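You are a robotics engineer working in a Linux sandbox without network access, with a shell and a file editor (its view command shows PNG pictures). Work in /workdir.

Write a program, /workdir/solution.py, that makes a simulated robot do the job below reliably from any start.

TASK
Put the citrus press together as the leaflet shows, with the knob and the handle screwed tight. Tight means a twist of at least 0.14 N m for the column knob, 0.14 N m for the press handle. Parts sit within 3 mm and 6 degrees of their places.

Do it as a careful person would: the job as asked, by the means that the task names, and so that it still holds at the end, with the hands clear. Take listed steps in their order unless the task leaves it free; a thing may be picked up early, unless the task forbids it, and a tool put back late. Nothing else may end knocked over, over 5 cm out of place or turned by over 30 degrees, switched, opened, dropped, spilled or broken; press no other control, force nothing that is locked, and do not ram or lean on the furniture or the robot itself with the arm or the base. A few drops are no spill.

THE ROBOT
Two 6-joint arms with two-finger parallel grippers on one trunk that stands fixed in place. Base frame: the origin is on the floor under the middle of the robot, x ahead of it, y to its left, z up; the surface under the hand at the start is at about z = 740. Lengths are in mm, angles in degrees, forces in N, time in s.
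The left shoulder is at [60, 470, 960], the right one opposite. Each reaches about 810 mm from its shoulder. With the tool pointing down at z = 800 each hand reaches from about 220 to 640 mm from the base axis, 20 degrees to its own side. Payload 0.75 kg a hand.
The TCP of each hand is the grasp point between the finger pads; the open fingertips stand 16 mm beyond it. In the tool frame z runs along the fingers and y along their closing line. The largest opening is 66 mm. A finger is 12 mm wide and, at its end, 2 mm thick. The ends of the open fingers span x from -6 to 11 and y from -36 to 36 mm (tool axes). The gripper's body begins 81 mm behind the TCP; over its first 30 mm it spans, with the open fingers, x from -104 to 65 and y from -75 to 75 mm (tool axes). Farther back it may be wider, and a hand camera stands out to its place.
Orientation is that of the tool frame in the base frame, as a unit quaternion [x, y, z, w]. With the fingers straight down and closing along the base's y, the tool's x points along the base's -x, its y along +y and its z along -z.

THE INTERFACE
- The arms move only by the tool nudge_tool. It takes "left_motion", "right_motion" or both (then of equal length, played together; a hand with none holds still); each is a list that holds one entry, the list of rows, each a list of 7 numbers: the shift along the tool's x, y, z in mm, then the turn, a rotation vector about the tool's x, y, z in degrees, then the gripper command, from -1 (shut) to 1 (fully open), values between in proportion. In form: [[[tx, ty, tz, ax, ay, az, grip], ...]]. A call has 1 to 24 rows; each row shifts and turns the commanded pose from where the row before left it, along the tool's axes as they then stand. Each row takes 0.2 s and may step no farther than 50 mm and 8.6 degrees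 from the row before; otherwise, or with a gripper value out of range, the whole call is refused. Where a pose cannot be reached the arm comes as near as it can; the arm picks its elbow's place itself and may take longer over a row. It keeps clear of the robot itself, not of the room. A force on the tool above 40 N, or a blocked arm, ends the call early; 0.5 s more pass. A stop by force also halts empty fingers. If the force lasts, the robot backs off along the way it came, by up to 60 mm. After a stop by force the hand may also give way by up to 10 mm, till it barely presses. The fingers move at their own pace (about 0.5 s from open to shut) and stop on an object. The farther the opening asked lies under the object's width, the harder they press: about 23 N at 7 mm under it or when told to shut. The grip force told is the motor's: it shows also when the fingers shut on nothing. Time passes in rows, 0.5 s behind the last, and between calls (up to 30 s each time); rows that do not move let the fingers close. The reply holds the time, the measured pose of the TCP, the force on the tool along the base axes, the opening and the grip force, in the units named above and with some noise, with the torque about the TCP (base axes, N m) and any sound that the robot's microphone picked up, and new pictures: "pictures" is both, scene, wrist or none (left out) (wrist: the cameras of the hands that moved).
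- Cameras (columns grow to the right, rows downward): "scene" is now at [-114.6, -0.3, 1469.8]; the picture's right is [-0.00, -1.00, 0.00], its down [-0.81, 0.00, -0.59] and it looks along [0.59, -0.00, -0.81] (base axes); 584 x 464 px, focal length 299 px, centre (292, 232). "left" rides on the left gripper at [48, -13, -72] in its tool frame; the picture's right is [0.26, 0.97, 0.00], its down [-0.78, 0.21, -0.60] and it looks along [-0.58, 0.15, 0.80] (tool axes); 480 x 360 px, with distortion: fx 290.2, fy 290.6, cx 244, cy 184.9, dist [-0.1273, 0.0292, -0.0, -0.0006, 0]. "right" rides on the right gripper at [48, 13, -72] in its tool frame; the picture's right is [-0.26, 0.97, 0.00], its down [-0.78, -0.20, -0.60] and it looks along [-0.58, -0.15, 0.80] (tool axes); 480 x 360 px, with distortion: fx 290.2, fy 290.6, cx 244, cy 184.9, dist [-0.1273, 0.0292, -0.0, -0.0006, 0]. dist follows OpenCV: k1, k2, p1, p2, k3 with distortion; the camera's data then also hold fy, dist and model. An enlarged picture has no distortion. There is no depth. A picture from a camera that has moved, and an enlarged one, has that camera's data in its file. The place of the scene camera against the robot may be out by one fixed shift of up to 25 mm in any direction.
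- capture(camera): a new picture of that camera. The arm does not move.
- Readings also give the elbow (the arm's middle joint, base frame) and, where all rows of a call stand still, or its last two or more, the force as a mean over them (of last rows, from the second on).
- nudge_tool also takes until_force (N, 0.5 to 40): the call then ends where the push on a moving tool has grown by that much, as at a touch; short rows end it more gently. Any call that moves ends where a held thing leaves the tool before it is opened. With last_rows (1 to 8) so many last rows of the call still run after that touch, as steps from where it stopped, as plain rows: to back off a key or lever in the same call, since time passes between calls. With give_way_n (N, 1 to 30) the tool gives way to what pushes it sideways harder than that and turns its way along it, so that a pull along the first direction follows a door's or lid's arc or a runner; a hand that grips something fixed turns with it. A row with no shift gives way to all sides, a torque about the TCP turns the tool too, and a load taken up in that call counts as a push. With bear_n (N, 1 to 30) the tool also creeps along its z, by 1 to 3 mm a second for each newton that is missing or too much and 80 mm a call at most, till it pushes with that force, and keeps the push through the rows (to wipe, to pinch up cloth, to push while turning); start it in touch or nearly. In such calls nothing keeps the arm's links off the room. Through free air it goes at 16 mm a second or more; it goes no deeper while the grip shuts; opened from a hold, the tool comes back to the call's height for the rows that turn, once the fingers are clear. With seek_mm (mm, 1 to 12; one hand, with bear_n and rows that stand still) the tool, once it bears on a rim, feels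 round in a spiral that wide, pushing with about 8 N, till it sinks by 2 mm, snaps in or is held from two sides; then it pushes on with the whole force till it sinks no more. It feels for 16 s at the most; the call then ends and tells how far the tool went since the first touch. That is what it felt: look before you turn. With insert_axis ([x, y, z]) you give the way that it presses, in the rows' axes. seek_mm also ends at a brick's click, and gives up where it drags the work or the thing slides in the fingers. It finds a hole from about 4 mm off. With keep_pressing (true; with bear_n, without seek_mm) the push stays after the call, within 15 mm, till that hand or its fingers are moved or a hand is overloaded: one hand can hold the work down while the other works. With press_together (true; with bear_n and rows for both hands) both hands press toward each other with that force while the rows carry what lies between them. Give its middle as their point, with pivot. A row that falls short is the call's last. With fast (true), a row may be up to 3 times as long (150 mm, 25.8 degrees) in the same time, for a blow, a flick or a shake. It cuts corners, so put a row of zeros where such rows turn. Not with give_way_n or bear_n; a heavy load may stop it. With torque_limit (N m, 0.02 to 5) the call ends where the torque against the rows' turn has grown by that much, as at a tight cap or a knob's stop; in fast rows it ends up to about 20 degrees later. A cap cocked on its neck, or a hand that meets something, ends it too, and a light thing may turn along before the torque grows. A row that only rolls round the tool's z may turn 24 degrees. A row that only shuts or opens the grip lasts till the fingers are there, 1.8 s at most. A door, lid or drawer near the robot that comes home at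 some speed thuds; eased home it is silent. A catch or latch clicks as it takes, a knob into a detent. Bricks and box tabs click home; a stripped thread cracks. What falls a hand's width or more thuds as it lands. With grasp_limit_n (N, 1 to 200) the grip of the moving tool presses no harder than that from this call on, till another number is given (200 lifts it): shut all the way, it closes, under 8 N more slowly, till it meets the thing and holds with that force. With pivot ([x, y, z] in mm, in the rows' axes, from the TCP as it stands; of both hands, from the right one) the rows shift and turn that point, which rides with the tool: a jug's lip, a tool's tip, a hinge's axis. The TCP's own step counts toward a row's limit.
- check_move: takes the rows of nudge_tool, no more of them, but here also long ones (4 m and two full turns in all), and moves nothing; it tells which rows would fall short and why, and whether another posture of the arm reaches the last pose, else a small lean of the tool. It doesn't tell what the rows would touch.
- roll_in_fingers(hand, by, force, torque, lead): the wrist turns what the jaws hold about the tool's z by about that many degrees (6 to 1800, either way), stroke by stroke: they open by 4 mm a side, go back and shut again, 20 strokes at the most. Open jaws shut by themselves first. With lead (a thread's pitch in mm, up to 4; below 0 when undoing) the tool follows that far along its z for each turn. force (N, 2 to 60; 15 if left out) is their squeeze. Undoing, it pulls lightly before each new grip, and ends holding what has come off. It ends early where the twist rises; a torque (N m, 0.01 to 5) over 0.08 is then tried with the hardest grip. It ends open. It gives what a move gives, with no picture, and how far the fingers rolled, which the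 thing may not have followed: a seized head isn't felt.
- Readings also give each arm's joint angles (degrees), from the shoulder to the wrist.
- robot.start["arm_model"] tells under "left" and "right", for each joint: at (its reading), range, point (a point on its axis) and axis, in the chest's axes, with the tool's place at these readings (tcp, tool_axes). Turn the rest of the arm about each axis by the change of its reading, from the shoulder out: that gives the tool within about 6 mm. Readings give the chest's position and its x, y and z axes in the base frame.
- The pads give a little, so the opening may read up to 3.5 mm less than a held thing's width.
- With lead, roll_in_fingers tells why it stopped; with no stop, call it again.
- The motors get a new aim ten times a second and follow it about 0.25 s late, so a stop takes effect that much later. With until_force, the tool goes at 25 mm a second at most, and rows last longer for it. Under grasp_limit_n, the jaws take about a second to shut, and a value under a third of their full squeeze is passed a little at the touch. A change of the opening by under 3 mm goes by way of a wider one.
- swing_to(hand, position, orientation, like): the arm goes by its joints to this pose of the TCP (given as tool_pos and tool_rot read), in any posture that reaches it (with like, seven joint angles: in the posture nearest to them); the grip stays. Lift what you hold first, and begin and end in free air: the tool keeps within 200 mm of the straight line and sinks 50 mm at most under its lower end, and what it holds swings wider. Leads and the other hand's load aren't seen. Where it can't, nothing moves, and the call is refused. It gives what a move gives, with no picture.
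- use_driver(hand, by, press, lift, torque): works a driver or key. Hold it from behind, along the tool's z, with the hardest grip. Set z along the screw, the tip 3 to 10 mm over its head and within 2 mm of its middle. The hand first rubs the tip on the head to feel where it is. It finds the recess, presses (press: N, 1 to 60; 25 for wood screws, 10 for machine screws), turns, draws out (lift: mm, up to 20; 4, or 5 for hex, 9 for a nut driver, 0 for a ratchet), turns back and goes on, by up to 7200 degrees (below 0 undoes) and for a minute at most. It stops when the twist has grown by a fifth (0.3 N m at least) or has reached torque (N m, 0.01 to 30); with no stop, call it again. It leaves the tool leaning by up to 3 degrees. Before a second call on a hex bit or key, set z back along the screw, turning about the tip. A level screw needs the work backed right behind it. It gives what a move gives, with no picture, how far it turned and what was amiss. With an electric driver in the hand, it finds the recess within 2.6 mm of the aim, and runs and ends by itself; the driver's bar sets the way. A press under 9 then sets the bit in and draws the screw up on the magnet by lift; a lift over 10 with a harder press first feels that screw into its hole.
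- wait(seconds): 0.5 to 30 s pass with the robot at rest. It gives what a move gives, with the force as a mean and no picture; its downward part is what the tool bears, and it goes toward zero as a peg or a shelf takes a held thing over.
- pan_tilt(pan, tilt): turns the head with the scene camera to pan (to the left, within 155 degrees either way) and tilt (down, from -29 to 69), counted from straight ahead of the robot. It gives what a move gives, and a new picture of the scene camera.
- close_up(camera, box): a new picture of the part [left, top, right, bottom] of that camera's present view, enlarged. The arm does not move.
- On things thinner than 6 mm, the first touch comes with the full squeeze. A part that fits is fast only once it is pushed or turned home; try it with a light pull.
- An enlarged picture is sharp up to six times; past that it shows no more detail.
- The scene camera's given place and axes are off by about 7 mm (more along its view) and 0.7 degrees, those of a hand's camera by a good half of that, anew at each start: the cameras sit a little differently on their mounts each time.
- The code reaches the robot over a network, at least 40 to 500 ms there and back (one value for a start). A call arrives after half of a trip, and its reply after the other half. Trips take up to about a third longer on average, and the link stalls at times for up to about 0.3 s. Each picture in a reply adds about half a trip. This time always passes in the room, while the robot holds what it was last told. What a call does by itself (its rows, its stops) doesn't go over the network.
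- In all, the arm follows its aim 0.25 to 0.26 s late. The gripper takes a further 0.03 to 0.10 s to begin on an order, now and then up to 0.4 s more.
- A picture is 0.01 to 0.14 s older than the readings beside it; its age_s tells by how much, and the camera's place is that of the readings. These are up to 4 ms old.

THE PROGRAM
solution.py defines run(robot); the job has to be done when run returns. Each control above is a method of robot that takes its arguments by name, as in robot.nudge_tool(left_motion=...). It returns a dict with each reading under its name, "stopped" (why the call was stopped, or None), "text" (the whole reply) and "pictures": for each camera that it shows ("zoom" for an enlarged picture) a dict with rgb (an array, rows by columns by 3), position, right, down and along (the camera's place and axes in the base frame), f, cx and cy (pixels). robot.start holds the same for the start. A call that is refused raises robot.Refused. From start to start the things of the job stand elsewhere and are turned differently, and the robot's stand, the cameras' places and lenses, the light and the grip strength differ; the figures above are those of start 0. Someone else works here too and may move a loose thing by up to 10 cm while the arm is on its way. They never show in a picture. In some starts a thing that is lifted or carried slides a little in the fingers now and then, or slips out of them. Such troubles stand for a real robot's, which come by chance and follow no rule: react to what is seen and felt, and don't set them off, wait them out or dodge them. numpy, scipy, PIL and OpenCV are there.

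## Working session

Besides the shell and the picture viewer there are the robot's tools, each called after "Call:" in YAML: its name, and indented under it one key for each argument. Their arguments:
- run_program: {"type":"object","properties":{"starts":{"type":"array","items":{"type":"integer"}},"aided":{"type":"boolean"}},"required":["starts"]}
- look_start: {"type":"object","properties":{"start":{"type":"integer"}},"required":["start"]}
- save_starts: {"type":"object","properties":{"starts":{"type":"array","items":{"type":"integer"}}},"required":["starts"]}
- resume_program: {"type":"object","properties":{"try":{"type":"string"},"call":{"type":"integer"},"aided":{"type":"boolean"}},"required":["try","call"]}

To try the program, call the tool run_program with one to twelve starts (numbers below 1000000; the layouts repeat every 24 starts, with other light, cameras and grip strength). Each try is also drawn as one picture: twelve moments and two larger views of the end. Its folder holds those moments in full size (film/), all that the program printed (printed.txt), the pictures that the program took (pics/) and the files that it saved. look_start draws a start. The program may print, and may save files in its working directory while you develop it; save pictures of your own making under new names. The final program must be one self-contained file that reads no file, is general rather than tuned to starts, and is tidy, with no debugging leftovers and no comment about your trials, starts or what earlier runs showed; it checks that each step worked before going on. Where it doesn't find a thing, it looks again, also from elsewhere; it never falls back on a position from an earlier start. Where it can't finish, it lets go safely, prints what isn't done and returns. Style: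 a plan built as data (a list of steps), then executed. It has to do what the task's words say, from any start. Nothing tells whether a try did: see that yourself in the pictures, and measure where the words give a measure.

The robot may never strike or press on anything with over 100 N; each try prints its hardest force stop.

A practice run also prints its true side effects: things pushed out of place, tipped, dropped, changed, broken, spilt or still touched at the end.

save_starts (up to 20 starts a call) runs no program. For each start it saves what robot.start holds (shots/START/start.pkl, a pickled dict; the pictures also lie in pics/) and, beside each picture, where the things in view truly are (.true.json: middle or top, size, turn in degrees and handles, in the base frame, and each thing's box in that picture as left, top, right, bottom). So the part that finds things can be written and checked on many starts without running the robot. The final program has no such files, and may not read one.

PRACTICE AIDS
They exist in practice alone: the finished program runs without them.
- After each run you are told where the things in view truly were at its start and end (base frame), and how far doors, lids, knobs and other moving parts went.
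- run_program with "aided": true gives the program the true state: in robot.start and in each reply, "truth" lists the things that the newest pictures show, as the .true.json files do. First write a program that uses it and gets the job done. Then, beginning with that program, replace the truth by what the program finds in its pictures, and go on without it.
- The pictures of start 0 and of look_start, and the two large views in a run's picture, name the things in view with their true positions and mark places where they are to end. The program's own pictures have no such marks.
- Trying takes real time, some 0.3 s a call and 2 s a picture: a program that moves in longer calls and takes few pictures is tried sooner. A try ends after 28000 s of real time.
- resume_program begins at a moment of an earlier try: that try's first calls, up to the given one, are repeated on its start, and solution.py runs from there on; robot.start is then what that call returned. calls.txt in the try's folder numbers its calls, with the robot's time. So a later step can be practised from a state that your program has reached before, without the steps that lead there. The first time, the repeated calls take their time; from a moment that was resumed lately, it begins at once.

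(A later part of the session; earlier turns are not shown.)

Call:
run_program:
  starts: [2,4,6,7,10,13,14,16,17,18,21,23]
  aided: true

```text
start 2: the program ran to its end; ended at 2790 s after 1151 calls; force stops 0; side effects: none; picture: runs/030_start2/film.png
truly, at the start (base frame, mm): press base middle [454.0, -52.0, 874.0], turned -90.0 degrees; juice cup middle [294.0, -82.0, 768.0], turned -175.0 degrees; spacer sleeve middle [295.0, 13.0, 785.0], turned -152.0 degrees; ring bracket middle [428.0, 127.0, 754.0], turned -103.0 degrees; juice funnel middle [341.0, -409.0, 766.0], turned -150.0 degrees; strainer cone middle [517.0, -189.0, 761.0], turned 90.0 degrees; coil spring middle [571.0, 238.0, 777.0], turned -70.0 degrees; press head middle [502.0, 416.0, 768.0], turned -93.0 degrees; column knob middle [486.0, -286.0, 766.0], turned -160.0 degrees; press handle middle [491.0, -448.0, 789.0], turned -82.0 degrees; drying ring middle [353.0, -280.0, 760.0], turned 90.0 degrees; peg board middle [482.0, -348.0, 751.0], turned -92.0 degrees; leaflet middle [674.0, -312.0, 873.0], turned -91.0 degrees
truly, at the end (base frame, mm): press base middle [455.0, -54.0, 874.0], turned -92.0 degrees; juice cup middle [421.0, -52.0, 784.0], turned 179.0 degrees; ring bracket middle [454.0, -54.0, 859.0], turned -92.0 degrees; juice funnel middle [421.0, -52.0, 844.0], turned -6.0 degrees; strainer cone middle [421.0, -53.0, 878.0], turned 164.0 degrees; coil spring middle [515.0, -55.0, 912.0], turned -131.0 degrees; press head middle [458.0, -54.0, 977.0], turned -92.0 degrees; column knob middle [515.0, -56.0, 1011.0], turned -71.0 degrees; press handle middle [429.0, -54.0, 1043.0], turned 111.0 degrees; blue glass cloth middle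 [258.0, 764.0, 755.0]; drying ring middle [353.0, -280.0, 760.0], turned 90.0 degrees
The press is put together.

start 4: the program ran to its end; ended at 2535 s after 1329 calls; force stops 0; side effects: none; picture: runs/030_start4/film.png
truly, at the start (base frame, mm): press base middle [476.0, 68.0, 874.0], turned -173.0 degrees; juice cup middle [355.0, -111.0, 768.0], turned 84.0 degrees; spacer sleeve middle [354.0, 6.0, 785.0], turned -144.0 degrees; ring bracket middle [676.0, 276.0, 754.0], turned 121.0 degrees; juice funnel middle [390.0, -212.0, 770.0], turned 85.0 degrees; strainer cone middle [562.0, -106.0, 761.0], turned -3.0 degrees; coil spring middle [630.0, 126.0, 777.0], turned -80.0 degrees; press head middle [439.0, 393.0, 768.0], turned 73.0 degrees; column knob middle [391.0, -314.0, 754.0], turned 113.0 degrees; press handle middle [593.0, -194.0, 789.0], turned 151.0 degrees; blue glass cloth middle [307.0, 814.0, 755.0]; red napkin middle [527.0, 819.0, 758.0]; drying ring middle [390.0, -212.0, 760.0], turned 85.0 degrees; peg board middle [548.0, -295.0, 751.0], turned -90.0 degrees
truly, at the end (base frame, mm): press base middle [479.0, 66.0, 874.0], turned -175.0 degrees; juice cup middle [476.0, 100.0, 784.0], turned 74.0 degrees; spacer sleeve middle [484.0, 6.0, 801.0], turned -85.0 degrees; ring bracket middle [479.0, 67.0, 859.0], turned -175.0 degrees; juice funnel middle [476.0, 101.0, 844.0], turned -165.0 degrees; strainer cone middle [475.0, 103.0, 878.0], turned 7.0 degrees; coil spring middle [484.0, 6.0, 912.0], turned -57.0 degrees; press head middle [479.0, 63.0, 977.0], turned -175.0 degrees; column knob middle [484.0, 6.0, 1011.0], turned 21.0 degrees; press handle middle [476.0, 92.0, 1042.0], turned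 135.0 degrees; blue glass cloth middle [307.0, 814.0, 755.0]; yellow bitters bottle middle [323.0, -860.0, 807.0], turned 7.0 degrees
With the knob: the knob does not look as it should.
The press is put together.

start 6: the program ran to its end; ended at 2860 s after 1397 calls; force stops 0; side effects: none; picture: runs/030_start6/film.png
truly, at the start (base frame, mm): press base middle [501.0, -15.0, 874.0], turned -91.0 degrees; juice cup middle [323.0, -100.0, 768.0], turned 27.0 degrees; spacer sleeve middle [354.0, 46.0, 785.0], turned -73.0 degrees; ring bracket middle [599.0, 189.0, 754.0], turned 119.0 degrees; juice funnel middle [386.0, -217.0, 770.0], turned 78.0 degrees; strainer cone middle [546.0, -157.0, 761.0], turned 13.0 degrees; coil spring middle [532.0, 339.0, 777.0], turned -68.0 degrees; press head middle [398.0, 232.0, 768.0], turned 179.0 degrees; column knob middle [581.0, -352.0, 766.0], turned 18.0 degrees; press handle middle [490.0, -264.0, 789.0], turned 180.0 degrees; drying ring middle [386.0, -217.0, 760.0], turned 78.0 degrees
truly, at the end (base frame, mm): press base middle [503.0, -19.0, 874.0], turned -94.0 degrees; juice cup middle [470.0, -16.0, 784.0], turned -83.0 degrees; ring bracket middle [502.0, -19.0, 859.0], turned -94.0 degrees; juice funnel middle [469.0, -16.0, 844.0], turned -138.0 degrees; strainer cone middle [467.0, -16.0, 878.0], turned 37.0 degrees; coil spring middle [563.0, -23.0, 912.0], turned -116.0 degrees; press head middle [506.0, -19.0, 977.0], turned -94.0 degrees; column knob middle [563.0, -23.0, 1011.0], turned 12.0 degrees; press handle middle [477.0, -18.0, 1042.0], turned 177.0 degrees; blue glass cloth middle [308.0, 814.0, 755.0]; yellow bitters bottle middle [323.0, -860.0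, 807.0], turned 6.0 degrees
With the strainer: the strainer is not where it was.
The press is put together.

start 7: the program ran to its end; ended at 1081 s after 580 calls; force stops 0; side effects: none; picture: runs/030_start7/film.png
truly, at the start (base frame, mm): press base middle [435.0, 66.0, 874.0], turned -93.0 degrees; juice cup middle [352.0, -84.0, 768.0], turned -161.0 degrees; spacer sleeve middle [427.0, -47.0, 785.0], turned 102.0 degrees; ring bracket middle [411.0, 270.0, 754.0], turned -7.0 degrees; juice funnel middle [350.0, -196.0, 770.0], turned 95.0 degrees; strainer cone middle [359.0, -331.0, 761.0], turned 3.0 degrees; coil spring middle [532.0, 233.0, 777.0], turned -177.0 degrees; press head middle [475.0, 482.0, 768.0], turned 169.0 degrees; column knob middle [498.0, -86.0, 754.0], turned -172.0 degrees; press handle middle [548.0, -303.0, 789.0], turned 146.0 degrees; drying ring middle [350.0, -196.0, 760.0], turned 95.0 degrees; peg board middle [513.0, -264.0, 751.0], turned -106.0 degrees; leaflet middle [685.0, -212.0, 873.0], turned -90.0 degrees
truly, at the end (base frame, mm): press base middle [435.0, 66.0, 874.0], turned -93.0 degrees; juice cup middle [402.0, 68.0, 784.0], turned -70.0 degrees; spacer sleeve middle [496.0, 63.0, 801.0], turned 87.0 degrees; ring bracket middle [435.0, 66.0, 859.0], turned -93.0 degrees; juice funnel middle [401.0, 69.0, 844.0], turned -8.0 degrees; strainer cone middle [423.0, 86.0, 892.0], turned -92.0 degrees; coil spring middle [532.0, 233.0, 777.0], turned -177.0 degrees; press head middle [475.0, 482.0, 768.0], turned 169.0 degrees; column knob middle [498.0, -86.0, 754.0], turned -172.0 degrees; press handle middle [548.0, -303.0, 789.0], turned 146.0 degrees; yellow bitters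 bottle middle [273.0, -810.0, 807.0], turned 6.0 degrees; green bitters bottle middle [363.0, -810.0, 807.0], turned -6.0 degrees; leaflet middle [685.0, -212.0, 873.0], turned -90.0 degrees; drying ring middle [350.0, -196.0, 760.0], turned 95.0 degrees
With the cup: the cup is not where it was.
502 nudge_tool stopped in row 20 (right hand): the held thing left the tool; the comm None
With the strainer: the right arm stopped: stopped in row 20 (right hand): the held thing left the tool; the commanded pose is now the measured one.
Also, the strainer is not in the hand.
With the strainer: the strainer is not at its place.
With the strainer: the strainer is not where it was.
With the strainer: the strainer is not where it was.
With the strainer: the strainer is not where it was.
With the strainer: the strainer is not where it was.
^^^^^^^^^^
  File "solution.py", line 1638, in locate
    raise Trouble(f"the {name} is not where it was")
<run_path>.Trouble: the strainer is not where it was

During handling of the above exception, another exception occurred:

Traceback (most recent call last):
  File "solution.py", line 2134, in run
    try: f(rec)
         ~^^^^^
  File "solution.py", line 2141, in run
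    START.append(robot.start); _run(robot)
                               ~~~~^^^^^^^
  File "solution.py", line 2040, in run
    fitter.do(to_do[0])
    ~~~~~~~~~^^^^^^^^^^
  File "solution.py", line 1988, in do
    note_trouble(self, step, trouble)
    ~~~~~~~~~~~~^^^^^^^^^^^^^^^^^^^^^
  File "solution.py", line 2115, in note_trouble
    if SEEN.count(SEEN[-1])>=4: raise RuntimeError('same trouble 4 times')
                                ^^^^^^^^^^^^^^^^^^^^^^^^^^^^^^^^^^^^^^^^^^
RuntimeError: same trouble 4 times

start 10: the program ran to its end; ended at 2197 s after 1159 calls; force stops 0; side effects: none; picture: runs/030_start10/film.png
truly, at the start (base frame, mm): press base middle [445.0, 111.0, 874.0], turned -88.0 degrees; juice cup middle [295.0, -331.0, 768.0], turned 107.0 degrees; spacer sleeve middle [292.0, 163.0, 785.0], turned -9.0 degrees; ring bracket middle [367.0, 293.0, 754.0], turned 53.0 degrees; juice funnel middle [311.0, -121.0, 770.0], turned 81.0 degrees; strainer cone middle [435.0, -88.0, 761.0], turned 100.0 degrees; coil spring middle [548.0, 338.0, 777.0], turned -140.0 degrees; press head middle [482.0, 525.0, 768.0], turned -118.0 degrees; column knob middle [381.0, -354.0, 754.0], turned 4.0 degrees; press handle middle [359.0, -290.0, 757.0], turned -61.0 degrees; drying ring middle [311.0, -121.0, 760.0], turned 81.0 degrees; peg board middle [426.0, -247.0, 751.0], turned -89.0 degrees; leaflet middle [606.0, -197.0, 873.0], turned -87.0 degrees
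truly, at the end (base frame, mm): press base middle [445.0, 111.0, 874.0], turned -89.0 degrees; juice cup middle [411.0, 111.0, 784.0], turned -27.0 degrees; ring bracket middle [445.0, 111.0, 859.0], turned -89.0 degrees; juice funnel middle [412.0, 109.0, 844.0], turned 67.0 degrees; strainer cone middle [412.0, 108.0, 878.0], turned 70.0 degrees; coil spring middle [506.0, 111.0, 912.0], turned -45.0 degrees; press head middle [449.0, 111.0, 977.0], turned -89.0 degrees; column knob middle [506.0, 112.0, 1011.0], turned -85.0 degrees; press handle middle [420.0, 110.0, 1042.0], turned 80.0 degrees; yellow bitters bottle middle [223.0, -810.0, 807.0], turned 6.0 degrees; green bitters bottle middle [313.0, -810.0, 807.0], turned -6.0 degrees
The press is put together.

start 13: the program ran to its end; ended at 2490 s after 1300 calls; force stops 0; side effects: none; picture: runs/030_start13/film.png
truly, at the start (base frame, mm): press base middle [431.0, 16.0, 874.0], turned -90.0 degrees; juice cup middle [458.0, 150.0, 768.0], turned 27.0 degrees; spacer sleeve middle [296.0, -104.0, 785.0], turned -179.0 degrees; ring bracket middle [593.0, 298.0, 754.0], turned 177.0 degrees; juice funnel middle [350.0, -378.0, 766.0], turned 90.0 degrees; strainer cone middle [488.0, -126.0, 761.0], turned 89.0 degrees; coil spring middle [593.0, 173.0, 777.0], turned 148.0 degrees; press head middle [395.0, 342.0, 768.0], turned 6.0 degrees; column knob middle [554.0, -214.0, 755.0], turned -87.0 degrees; press handle middle [472.0, -392.0, 789.0], turned 62.0 degrees; drying ring middle [353.0, -230.0, 760.0], turned 90.0 degrees; peg board middle [505.0, -272.0, 751.0], turned -86.0 degrees; leaflet middle [677.0, -240.0, 873.0], turned -90.0 degrees
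truly, at the end (base frame, mm): press base middle [431.0, 16.0, 874.0], turned -90.0 degrees; juice cup middle [398.0, 15.0, 784.0], turned 9.0 degrees; ring bracket middle [430.0, 16.0, 859.0], turned -90.0 degrees; juice funnel middle [396.0, 17.0, 844.0], turned -89.0 degrees; strainer cone middle [395.0, 18.0, 878.0], turned 170.0 degrees; coil spring middle [491.0, 16.0, 912.0], turned 142.0 degrees; press head middle [434.0, 16.0, 977.0], turned -90.0 degrees; column knob middle [491.0, 16.0, 1011.0], turned -49.0 degrees; press handle middle [405.0, 15.0, 1042.0], turned -151.0 degrees; yellow bitters bottle middle [273.0, -860.0, 807.0], turned 6.0 degrees; blue glass cloth middle [258.0, 814.0, 755.0]; green bitters bottle middle [363.0, -860.0, 807.0], turned -6.0 degrees
With the cup: the cup is not where it was.
The press is put together.

start 14: the program ran to its end; ended at 1582 s after 868 calls; force stops 0; side effects: none; picture: runs/030_start14/film.png
truly, at the start (base frame, mm): press base middle [432.0, 133.0, 874.0], turned -91.0 degrees; juice cup middle [361.0, -3.0, 768.0], turned -116.0 degrees; spacer sleeve middle [443.0, 460.0, 785.0], turned -60.0 degrees; ring bracket middle [455.0, 305.0, 754.0], turned -88.0 degrees; juice funnel middle [323.0, -230.0, 766.0], turned -99.0 degrees; strainer cone middle [479.0, -17.0, 761.0], turned -161.0 degrees; coil spring middle [633.0, 93.0, 777.0], turned -31.0 degrees; press head middle [655.0, 244.0, 768.0], turned 120.0 degrees; column knob middle [414.0, -253.0, 754.0], turned 3.0 degrees; press handle middle [444.0, -263.0, 752.0], turned -169.0 degrees; drying ring middle [353.0, -130.0, 760.0], turned 90.0 degrees; peg board middle [501.0, -195.0, 751.0], turned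 -85.0 degrees; leaflet middle [676.0, -174.0, 873.0], turned -87.0 degrees
truly, at the end (base frame, mm): press base middle [433.0, 133.0, 874.0], turned -92.0 degrees; juice cup middle [399.0, 135.0, 784.0], turned -95.0 degrees; ring bracket middle [432.0, 133.0, 859.0], turned -92.0 degrees; juice funnel middle [400.0, 134.0, 844.0], turned 154.0 degrees; strainer cone middle [399.0, 134.0, 878.0], turned -89.0 degrees; coil spring middle [691.0, 33.0, 760.0], turned 40.0 degrees; press head middle [655.0, 244.0, 768.0], turned 120.0 degrees; column knob middle [414.0, -253.0, 754.0], turned 3.0 degrees; press handle middle [444.0, -263.0, 752.0], turned -169.0 degrees; yellow bitters bottle middle [273.0, -760.0, 807.0], turned 6.0 degrees; green bitters bottle middle [363.0, -760.0, 807.0], turned -6.0 degrees; red bitters bottle middle [273.0, -845.0, 807.0], turned -20.0 degrees; purple bitters bottle middle [363.0, -845.0, 807.0], turned 20.0 degrees
With the sleeve: the sleeve or its place does not look as it should.
With the sleeve: the sleeve or its place does not look as it should.
190 nudge_tool stopped in row 4 (left hand): the held thing left the tool; the comman None
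With the sleeve: the left arm stopped: stopped in row 4 (left hand): the held thing left the tool; the commanded pose is now the measured one.
Also, the sleeve is not in the hand.
With the sleeve: the sleeve does not go on.
With the funnel: the funnel is not where it was.
758 nudge_tool stopped in row 8 (left hand): the held thing left the tool; the comman None
With the spring: the left arm stopped: stopped in row 8 (left hand): the held thing left the tool; the commanded pose is now the measured one.
Also, the spring is not in the hand.
With the spring: no hand has room to bring the spring to its place.
With the spring: no hand has room to bring the spring to its place.
With the spring: no hand has room to bring the spring to its place.
With the spring: no hand has room to bring the spring to its place.
686, in plan
    raise Trouble(f"no hand has room to bring the {step.part} to its place")
<run_path>.Trouble: no hand has room to bring the spring to its place

During handling of the above exception, another exception occurred:

Traceback (most recent call last):
  File "solution.py", line 2134, in run
    try: f(rec)
         ~^^^^^
  File "solution.py", line 2141, in run
    START.append(robot.start); _run(robot)
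                               ~~~~^^^^^^^
  File "solution.py", line 2040, in run
    fitter.do(to_do[0])
    ~~~~~~~~~^^^^^^^^^^
  File "solution.py", line 1988, in do
    note_trouble(self, step, trouble)
    ~~~~~~~~~~~~^^^^^^^^^^^^^^^^^^^^^
  File "solution.py", line 2115, in note_trouble
    if SEEN.count(SEEN[-1])>=4: raise RuntimeError('same trouble 4 times')
                                ^^^^^^^^^^^^^^^^^^^^^^^^^^^^^^^^^^^^^^^^^^
RuntimeError: same trouble 4 times

start 16: the program ran to its end; ended at 2887 s after 1469 calls; force stops 0; side effects: none; picture: runs/030_start16/film.png
truly, at the start (base frame, mm): press base middle [551.0, 20.0, 874.0], turned -90.0 degrees; juice cup middle [488.0, -111.0, 768.0], turned -10.0 degrees; spacer sleeve middle [408.0, -100.0, 785.0], turned 5.0 degrees; ring bracket middle [521.0, 261.0, 754.0], turned -87.0 degrees; juice funnel middle [469.0, -358.0, 766.0], turned 23.0 degrees; strainer cone middle [601.0, -130.0, 761.0], turned 77.0 degrees; coil spring middle [403.0, 89.0, 777.0], turned -156.0 degrees; press head middle [490.0, 430.0, 768.0], turned -70.0 degrees; column knob middle [624.0, -330.0, 766.0], turned -47.0 degrees; press handle middle [634.0, -412.0, 789.0], turned -77.0 degrees; drying ring middle [453.0, -230.0, 760.0], turned 90.0 degrees; peg board middle [601.0, -293.0, 751.0], turned -95.0 degrees; leaflet middle [771.0, -175.0, 873.0], turned -93.0 degrees
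truly, at the end (base frame, mm): press base middle [551.0, 21.0, 874.0], turned -90.0 degrees; juice cup middle [517.0, 20.0, 784.0], turned -56.0 degrees; ring bracket middle [550.0, 21.0, 859.0], turned -90.0 degrees; juice funnel middle [516.0, 20.0, 844.0], turned -54.0 degrees; strainer cone middle [515.0, 20.0, 878.0], turned 65.0 degrees; coil spring middle [611.0, 21.0, 912.0], turned -158.0 degrees; press head middle [554.0, 21.0, 977.0], turned -90.0 degrees; column knob middle [611.0, 21.0, 1011.0], turned 9.0 degrees; press handle middle [525.0, 20.0, 1042.0], turned -6.0 degrees; blue glass cloth middle [358.0, 814.0, 755.0]; yellow bitters bottle middle [373.0, -860.0, 807.0], turned 6.0 degrees
With the knob: the hand has no room to put the knob down.
With the knob: the hand has no room to put the knob down.
The press is put together.

start 17: the program ran to its end; ended at 467 s after 186 calls; force stops 0; side effects: cp sleeve is still touched; picture: runs/030_start17/film.png
truly, at the start (base frame, mm): press base middle [562.0, 15.0, 874.0], turned -94.0 degrees; juice cup middle [558.0, 138.0, 768.0], turned -92.0 degrees; spacer sleeve middle [490.0, 230.0, 785.0], turned -177.0 degrees; ring bracket middle [669.0, 223.0, 754.0], turned 175.0 degrees; juice funnel middle [425.0, -131.0, 764.0], turned 35.0 degrees; strainer cone middle [561.0, -155.0, 761.0], turned 178.0 degrees; coil spring middle [402.0, 104.0, 777.0], turned -112.0 degrees; press head middle [429.0, 424.0, 768.0], turned 122.0 degrees; column knob middle [552.0, -373.0, 754.0], turned 17.0 degrees; press handle middle [604.0, -393.0, 789.0], turned -20.0 degrees; drying ring middle [453.0, -230.0, 760.0], turned 90.0 degrees; peg board middle [598.0,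 -295.0, 751.0], turned -90.0 degrees
truly, at the end (base frame, mm): press base middle [564.0, 18.0, 874.0], turned -95.0 degrees; juice cup middle [558.0, 138.0, 768.0], turned -92.0 degrees; spacer sleeve middle [624.0, 13.0, 1002.0], turned 177.0 degrees; ring bracket middle [669.0, 223.0, 754.0], turned 175.0 degrees; juice funnel middle [425.0, -131.0, 764.0], turned 35.0 degrees; strainer cone middle [561.0, -155.0, 761.0], turned 178.0 degrees; coil spring middle [402.0, 104.0, 777.0], turned -112.0 degrees; press head middle [429.0, 424.0, 768.0], turned 122.0 degrees; column knob middle [552.0, -373.0, 754.0], turned 17.0 degrees; press handle middle [604.0, -393.0, 789.0], turned -20.0 degrees; leaflet middle [782.0, -225.0, 873.0], turned -88.0 degrees; drying ring middle [453.0, -230.0, 760.0], turned 90.0 degrees; peg board middle [598.0, -295.0, 751.0], turned -90.0 degrees; yellow bitters bottle middle [373.0, -860.0, 807.0], turned 7.0 degrees
With the sleeve: the sleeve jams.
Also, the sleeve jams.
With the sleeve: there is no free way for the left arm.
Also, the sleeve jams.
With the sleeve: there is no free way for the left arm.
Also, the sleeve jams.
With the sleeve: there is no free way for the left arm.
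Also, the sleeve jams.
With the sleeve: there is no free way for the left arm.
ile "solution.py", line 1500, in travel
    raise Trouble(f"there is no free way for the {side} arm")
<run_path>.Trouble: there is no free way for the left arm

During handling of the above exception, another exception occurred:

Traceback (most recent call last):
  File "solution.py", line 2134, in run
    try: f(rec)
         ~^^^^^
  File "solution.py", line 2141, in run
    START.append(robot.start); _run(robot)
                               ~~~~^^^^^^^
  File "solution.py", line 2040, in run
    fitter.do(to_do[0])
    ~~~~~~~~~^^^^^^^^^^
  File "solution.py", line 1988, in do
    note_trouble(self, step, trouble)
    ~~~~~~~~~~~~^^^^^^^^^^^^^^^^^^^^^
  File "solution.py", line 2115, in note_trouble
    if SEEN.count(SEEN[-1])>=4: raise RuntimeError('same trouble 4 times')
                                ^^^^^^^^^^^^^^^^^^^^^^^^^^^^^^^^^^^^^^^^^^
RuntimeError: same trouble 4 times

start 18: the program ran to its end; ended at 1293 s after 709 calls; force stops 0; side effects: none; picture: runs/030_start18/film.png
truly, at the start (base frame, mm): press base middle [393.0, 130.0, 874.0], turned -98.0 degrees; juice cup middle [362.0, -14.0, 768.0], turned -110.0 degrees; spacer sleeve middle [384.0, 492.0, 785.0], turned 170.0 degrees; ring bracket middle [404.0, 339.0, 754.0], turned -117.0 degrees; juice funnel middle [336.0, -163.0, 770.0], turned 95.0 degrees; strainer cone middle [465.0, -62.0, 761.0], turned 94.0 degrees; coil spring middle [572.0, 318.0, 777.0], turned -153.0 degrees; press head middle [611.0, 480.0, 768.0], turned -91.0 degrees; column knob middle [402.0, -166.0, 754.0], turned 16.0 degrees; press handle middle [424.0, -238.0, 789.0], turned 166.0 degrees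; drying ring middle [336.0, -163.0, 760.0], turned 95.0 degrees; peg board middle [498.0, -195.0, 751.0], turned -90.0 degrees; leaflet middle [651.0, -173.0, 873.0], turned -88.0 degrees
truly, at the end (base frame, mm): press base middle [393.0, 130.0, 874.0], turned -98.0 degrees; juice cup middle [360.0, 136.0, 784.0], turned -101.0 degrees; ring bracket middle [393.0, 131.0, 859.0], turned -98.0 degrees; juice funnel middle [359.0, 135.0, 844.0], turned -127.0 degrees; strainer cone middle [359.0, 135.0, 878.0], turned -180.0 degrees; coil spring middle [453.0, 121.0, 912.0], turned 128.0 degrees; press head middle [397.0, 130.0, 977.0], turned -98.0 degrees; column knob middle [402.0, -166.0, 754.0], turned 16.0 degrees; press handle middle [424.0, -238.0, 789.0], turned 166.0 degrees; yellow bitters bottle middle [273.0, -760.0, 807.0], turned 7.0 degrees; green bitters bottle middle [363.0, -760.0, 807.0], turned -6.0 degrees; red bitters bottle middle [273.0, -845.0, 807.0], turned -19.0 degrees; purple bitters bottle middle [363.0, -845.0, 807.0], turned 20.0 degrees
583 nudge_tool stopped in row 1 (left hand): the held thing left the tool; the comman None
With the head: the left arm stopped: stopped in row 1 (left hand): the held thing left the tool; the commanded pose is now the measured one.
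With the knob: no hand has room to bring the knob to its place.
With the knob: no hand has room to bring the knob to its place.
With the knob: no hand has room to bring the knob to its place.
With the knob: no hand has room to bring the knob to its place.
 1686, in plan
    raise Trouble(f"no hand has room to bring the {step.part} to its place")
<run_path>.Trouble: no hand has room to bring the knob to its place

During handling of the above exception, another exception occurred:

Traceback (most recent call last):
  File "solution.py", line 2134, in run
    try: f(rec)
         ~^^^^^
  File "solution.py", line 2141, in run
    START.append(robot.start); _run(robot)
                               ~~~~^^^^^^^
  File "solution.py", line 2040, in run
    fitter.do(to_do[0])
    ~~~~~~~~~^^^^^^^^^^
  File "solution.py", line 1988, in do
    note_trouble(self, step, trouble)
    ~~~~~~~~~~~~^^^^^^^^^^^^^^^^^^^^^
  File "solution.py", line 2115, in note_trouble
    if SEEN.count(SEEN[-1])>=4: raise RuntimeError('same trouble 4 times')
                                ^^^^^^^^^^^^^^^^^^^^^^^^^^^^^^^^^^^^^^^^^^
RuntimeError: same trouble 4 times

start 21: the program ran to its end; ended at 2357 s after 1195 calls; force stops 0; side effects: none; picture: runs/030_start21/film.png
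truly, at the start (base frame, mm): press base middle [463.0, 70.0, 874.0], turned -89.0 degrees; juice cup middle [298.0, -20.0, 768.0], turned 176.0 degrees; spacer sleeve middle [403.0, -83.0, 785.0], turned -129.0 degrees; ring bracket middle [464.0, 236.0, 754.0], turned 74.0 degrees; juice funnel middle [378.0, -297.0, 766.0], turned 132.0 degrees; strainer cone middle [511.0, -73.0, 761.0], turned 120.0 degrees; coil spring middle [292.0, 66.0, 777.0], turned 20.0 degrees; press head middle [473.0, 428.0, 768.0], turned 9.0 degrees; column knob middle [531.0, -282.0, 766.0], turned 55.0 degrees; press handle middle [544.0, -360.0, 789.0], turned 25.0 degrees; drying ring middle [353.0, -180.0, 760.0], turned 90.0 degrees; peg board middle [510.0, -225.0, 751.0], turned -92.0 degrees; leaflet middle [677.0, -190.0, 873.0], turned -90.0 degrees
truly, at the end (base frame, mm): press base middle [463.0, 71.0, 874.0], turned -88.0 degrees; juice cup middle [430.0, 68.0, 784.0], turned -151.0 degrees; ring bracket middle [463.0, 71.0, 859.0], turned -88.0 degrees; juice funnel middle [429.0, 71.0, 844.0], turned 11.0 degrees; strainer cone middle [429.0, 72.0, 878.0], turned -162.0 degrees; press head middle [467.0, 71.0, 977.0], turned -88.0 degrees; column knob middle [524.0, 72.0, 1011.0], turned 86.0 degrees; press handle middle [438.0, 69.0, 1042.0], turned 45.0 degrees; yellow bitters bottle middle [273.0, -810.0, 807.0], turned 6.0 degrees; green bitters bottle middle [363.0, -810.0, 807.0], turned -6.0 degrees
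The press is put together.

start 23: the program ran to its end; ended at 550 s after 293 calls; force stops 0; side effects: none; picture: runs/030_start23/film.png
truly, at the start (base frame, mm): press base middle [495.0, -69.0, 874.0], turned -87.0 degrees; juice cup middle [345.0, -10.0, 768.0], turned 170.0 degrees; spacer sleeve middle [573.0, 82.0, 785.0], turned 97.0 degrees; ring bracket middle [687.0, 122.0, 754.0], turned -161.0 degrees; juice funnel middle [381.0, -407.0, 766.0], turned -177.0 degrees; strainer cone middle [529.0, -218.0, 761.0], turned 76.0 degrees; coil spring middle [415.0, 313.0, 777.0], turned -123.0 degrees; press head middle [618.0, 337.0, 768.0], turned -165.0 degrees; column knob middle [405.0, -348.0, 756.0], turned -156.0 degrees; press handle middle [575.0, -304.0, 789.0], turned 176.0 degrees; drying ring middle [403.0, -280.0, 760.0], turned 90.0 degrees; peg board middle [529.0, -350.0, 751.0], turned -90.0 degrees; leaflet middle [725.0, -301.0, 873.0], turned -90.0 degrees
truly, at the end (base frame, mm): press base middle [495.0, -68.0, 874.0], turned -87.0 degrees; juice cup middle [462.0, -69.0, 784.0], turned 173.0 degrees; spacer sleeve middle [556.0, -65.0, 801.0], turned 92.0 degrees; ring bracket middle [687.0, 122.0, 754.0], turned -161.0 degrees; juice funnel middle [381.0, -407.0, 766.0], turned -177.0 degrees; strainer cone middle [529.0, -218.0, 761.0], turned 76.0 degrees; coil spring middle [415.0, 313.0, 777.0], turned -123.0 degrees; press head middle [618.0, 337.0, 768.0], turned -165.0 degrees; column knob middle [405.0, -348.0, 756.0], turned -156.0 degrees; press handle middle [575.0, -304.0, 789.0], turned 176.0 degrees; blue glass cloth middle [308.0, 764.0, 755.0]
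With the bracket: no hand has room to bring the bracket to its place.
With the bracket: no hand has room to bring the bracket to its place.
With the bracket: no hand has room to bring the bracket to its place.
With the bracket: no hand has room to bring the bracket to its place.
86, in plan
    raise Trouble(f"no hand has room to bring the {step.part} to its place")
<run_path>.Trouble: no hand has room to bring the bracket to its place

During handling of the above exception, another exception occurred:

Traceback (most recent call last):
  File "solution.py", line 2134, in run
    try: f(rec)
         ~^^^^^
  File "solution.py", line 2141, in run
    START.append(robot.start); _run(robot)
                               ~~~~^^^^^^^
  File "solution.py", line 2040, in run
    fitter.do(to_do[0])
    ~~~~~~~~~^^^^^^^^^^
  File "solution.py", line 1988, in do
    note_trouble(self, step, trouble)
    ~~~~~~~~~~~~^^^^^^^^^^^^^^^^^^^^^
  File "solution.py", line 2115, in note_trouble
    if SEEN.count(SEEN[-1])>=4: raise RuntimeError('same trouble 4 times')
                                ^^^^^^^^^^^^^^^^^^^^^^^^^^^^^^^^^^^^^^^^^^
RuntimeError: same trouble 4 times
```

```bash
cd /workdir && ls && wc -l src/* && ls runs | tail -20 && cat build.sh && ls dev
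```

```text
build.sh
dev
pics
runs
shots
solution.py
src
start0
tmp
tools_mont.py
   96 src/00_head.py
   66 src/10_chain.py
  227 src/20_view.py
  137 src/30_shape.py
   70 src/35_parts.py
  126 src/40_fit.py
  209 src/45_find.py
  195 src/50_rig.py
  321 src/55_plan.py
  192 src/60_bench.py
  364 src/70_work.py
   42 src/75_job.py
 2045 total
025_start14
025_start3
025_start5
025_start9
026_start1
027_start1
028_start1
029_start1
030_start10
030_start13
030_start14
030_start16
030_start17
030_start18
030_start2
030_start21
030_start23
030_start4
030_start6
030_start7
#!/bin/bash
# usage: build.sh [experiment file]   -> solution.py ; always refreshes dev/lib.py
cd /workdir; cat src/*.py dev/devtools.py > dev/lib.py
if [ -n "$1" ]; then cat dev/lib.py "$1" > solution.py; else cat src/*.py > solution.py; fi
all26.sh
allp.sh
ba0.py
devtools.py
ds.py
e1.py
e2.py
e3.py
e4.py
ed.py
exp1.py
exp10.py
exp11.py
exp12.py
exp13.py
exp14.py
exp2.py
exp3.py
exp4.py
exp5.py
exp6.py
exp7.py
exp8.py
exp9.py
expbase.py
fing.py
fit0.py
fs.py
full.py
geo.py
geo2.py
geo3.py
k1.py
kin0.py
lag.py
lib.py
load.py
n.sh
obs0.py
plan0.py
plan1.py
plot.py
r1.py
r2.py
reg0.py
replay.py
res.py
res.sh
shapefit.py
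t1.py
t10.py
t11.py
t12.py
t13.py
t14.py
t15.py
t16.py
t17.py
t18.py
t19.py
t2.py
t20.py
t21.py
t22.py
t23.py
t24.py
t25.py
t26.py
t27.py
t3.py
t30.py
t4.py
t5.py
t6.py
t7.py
t8.py
t9.py
vis.py
```

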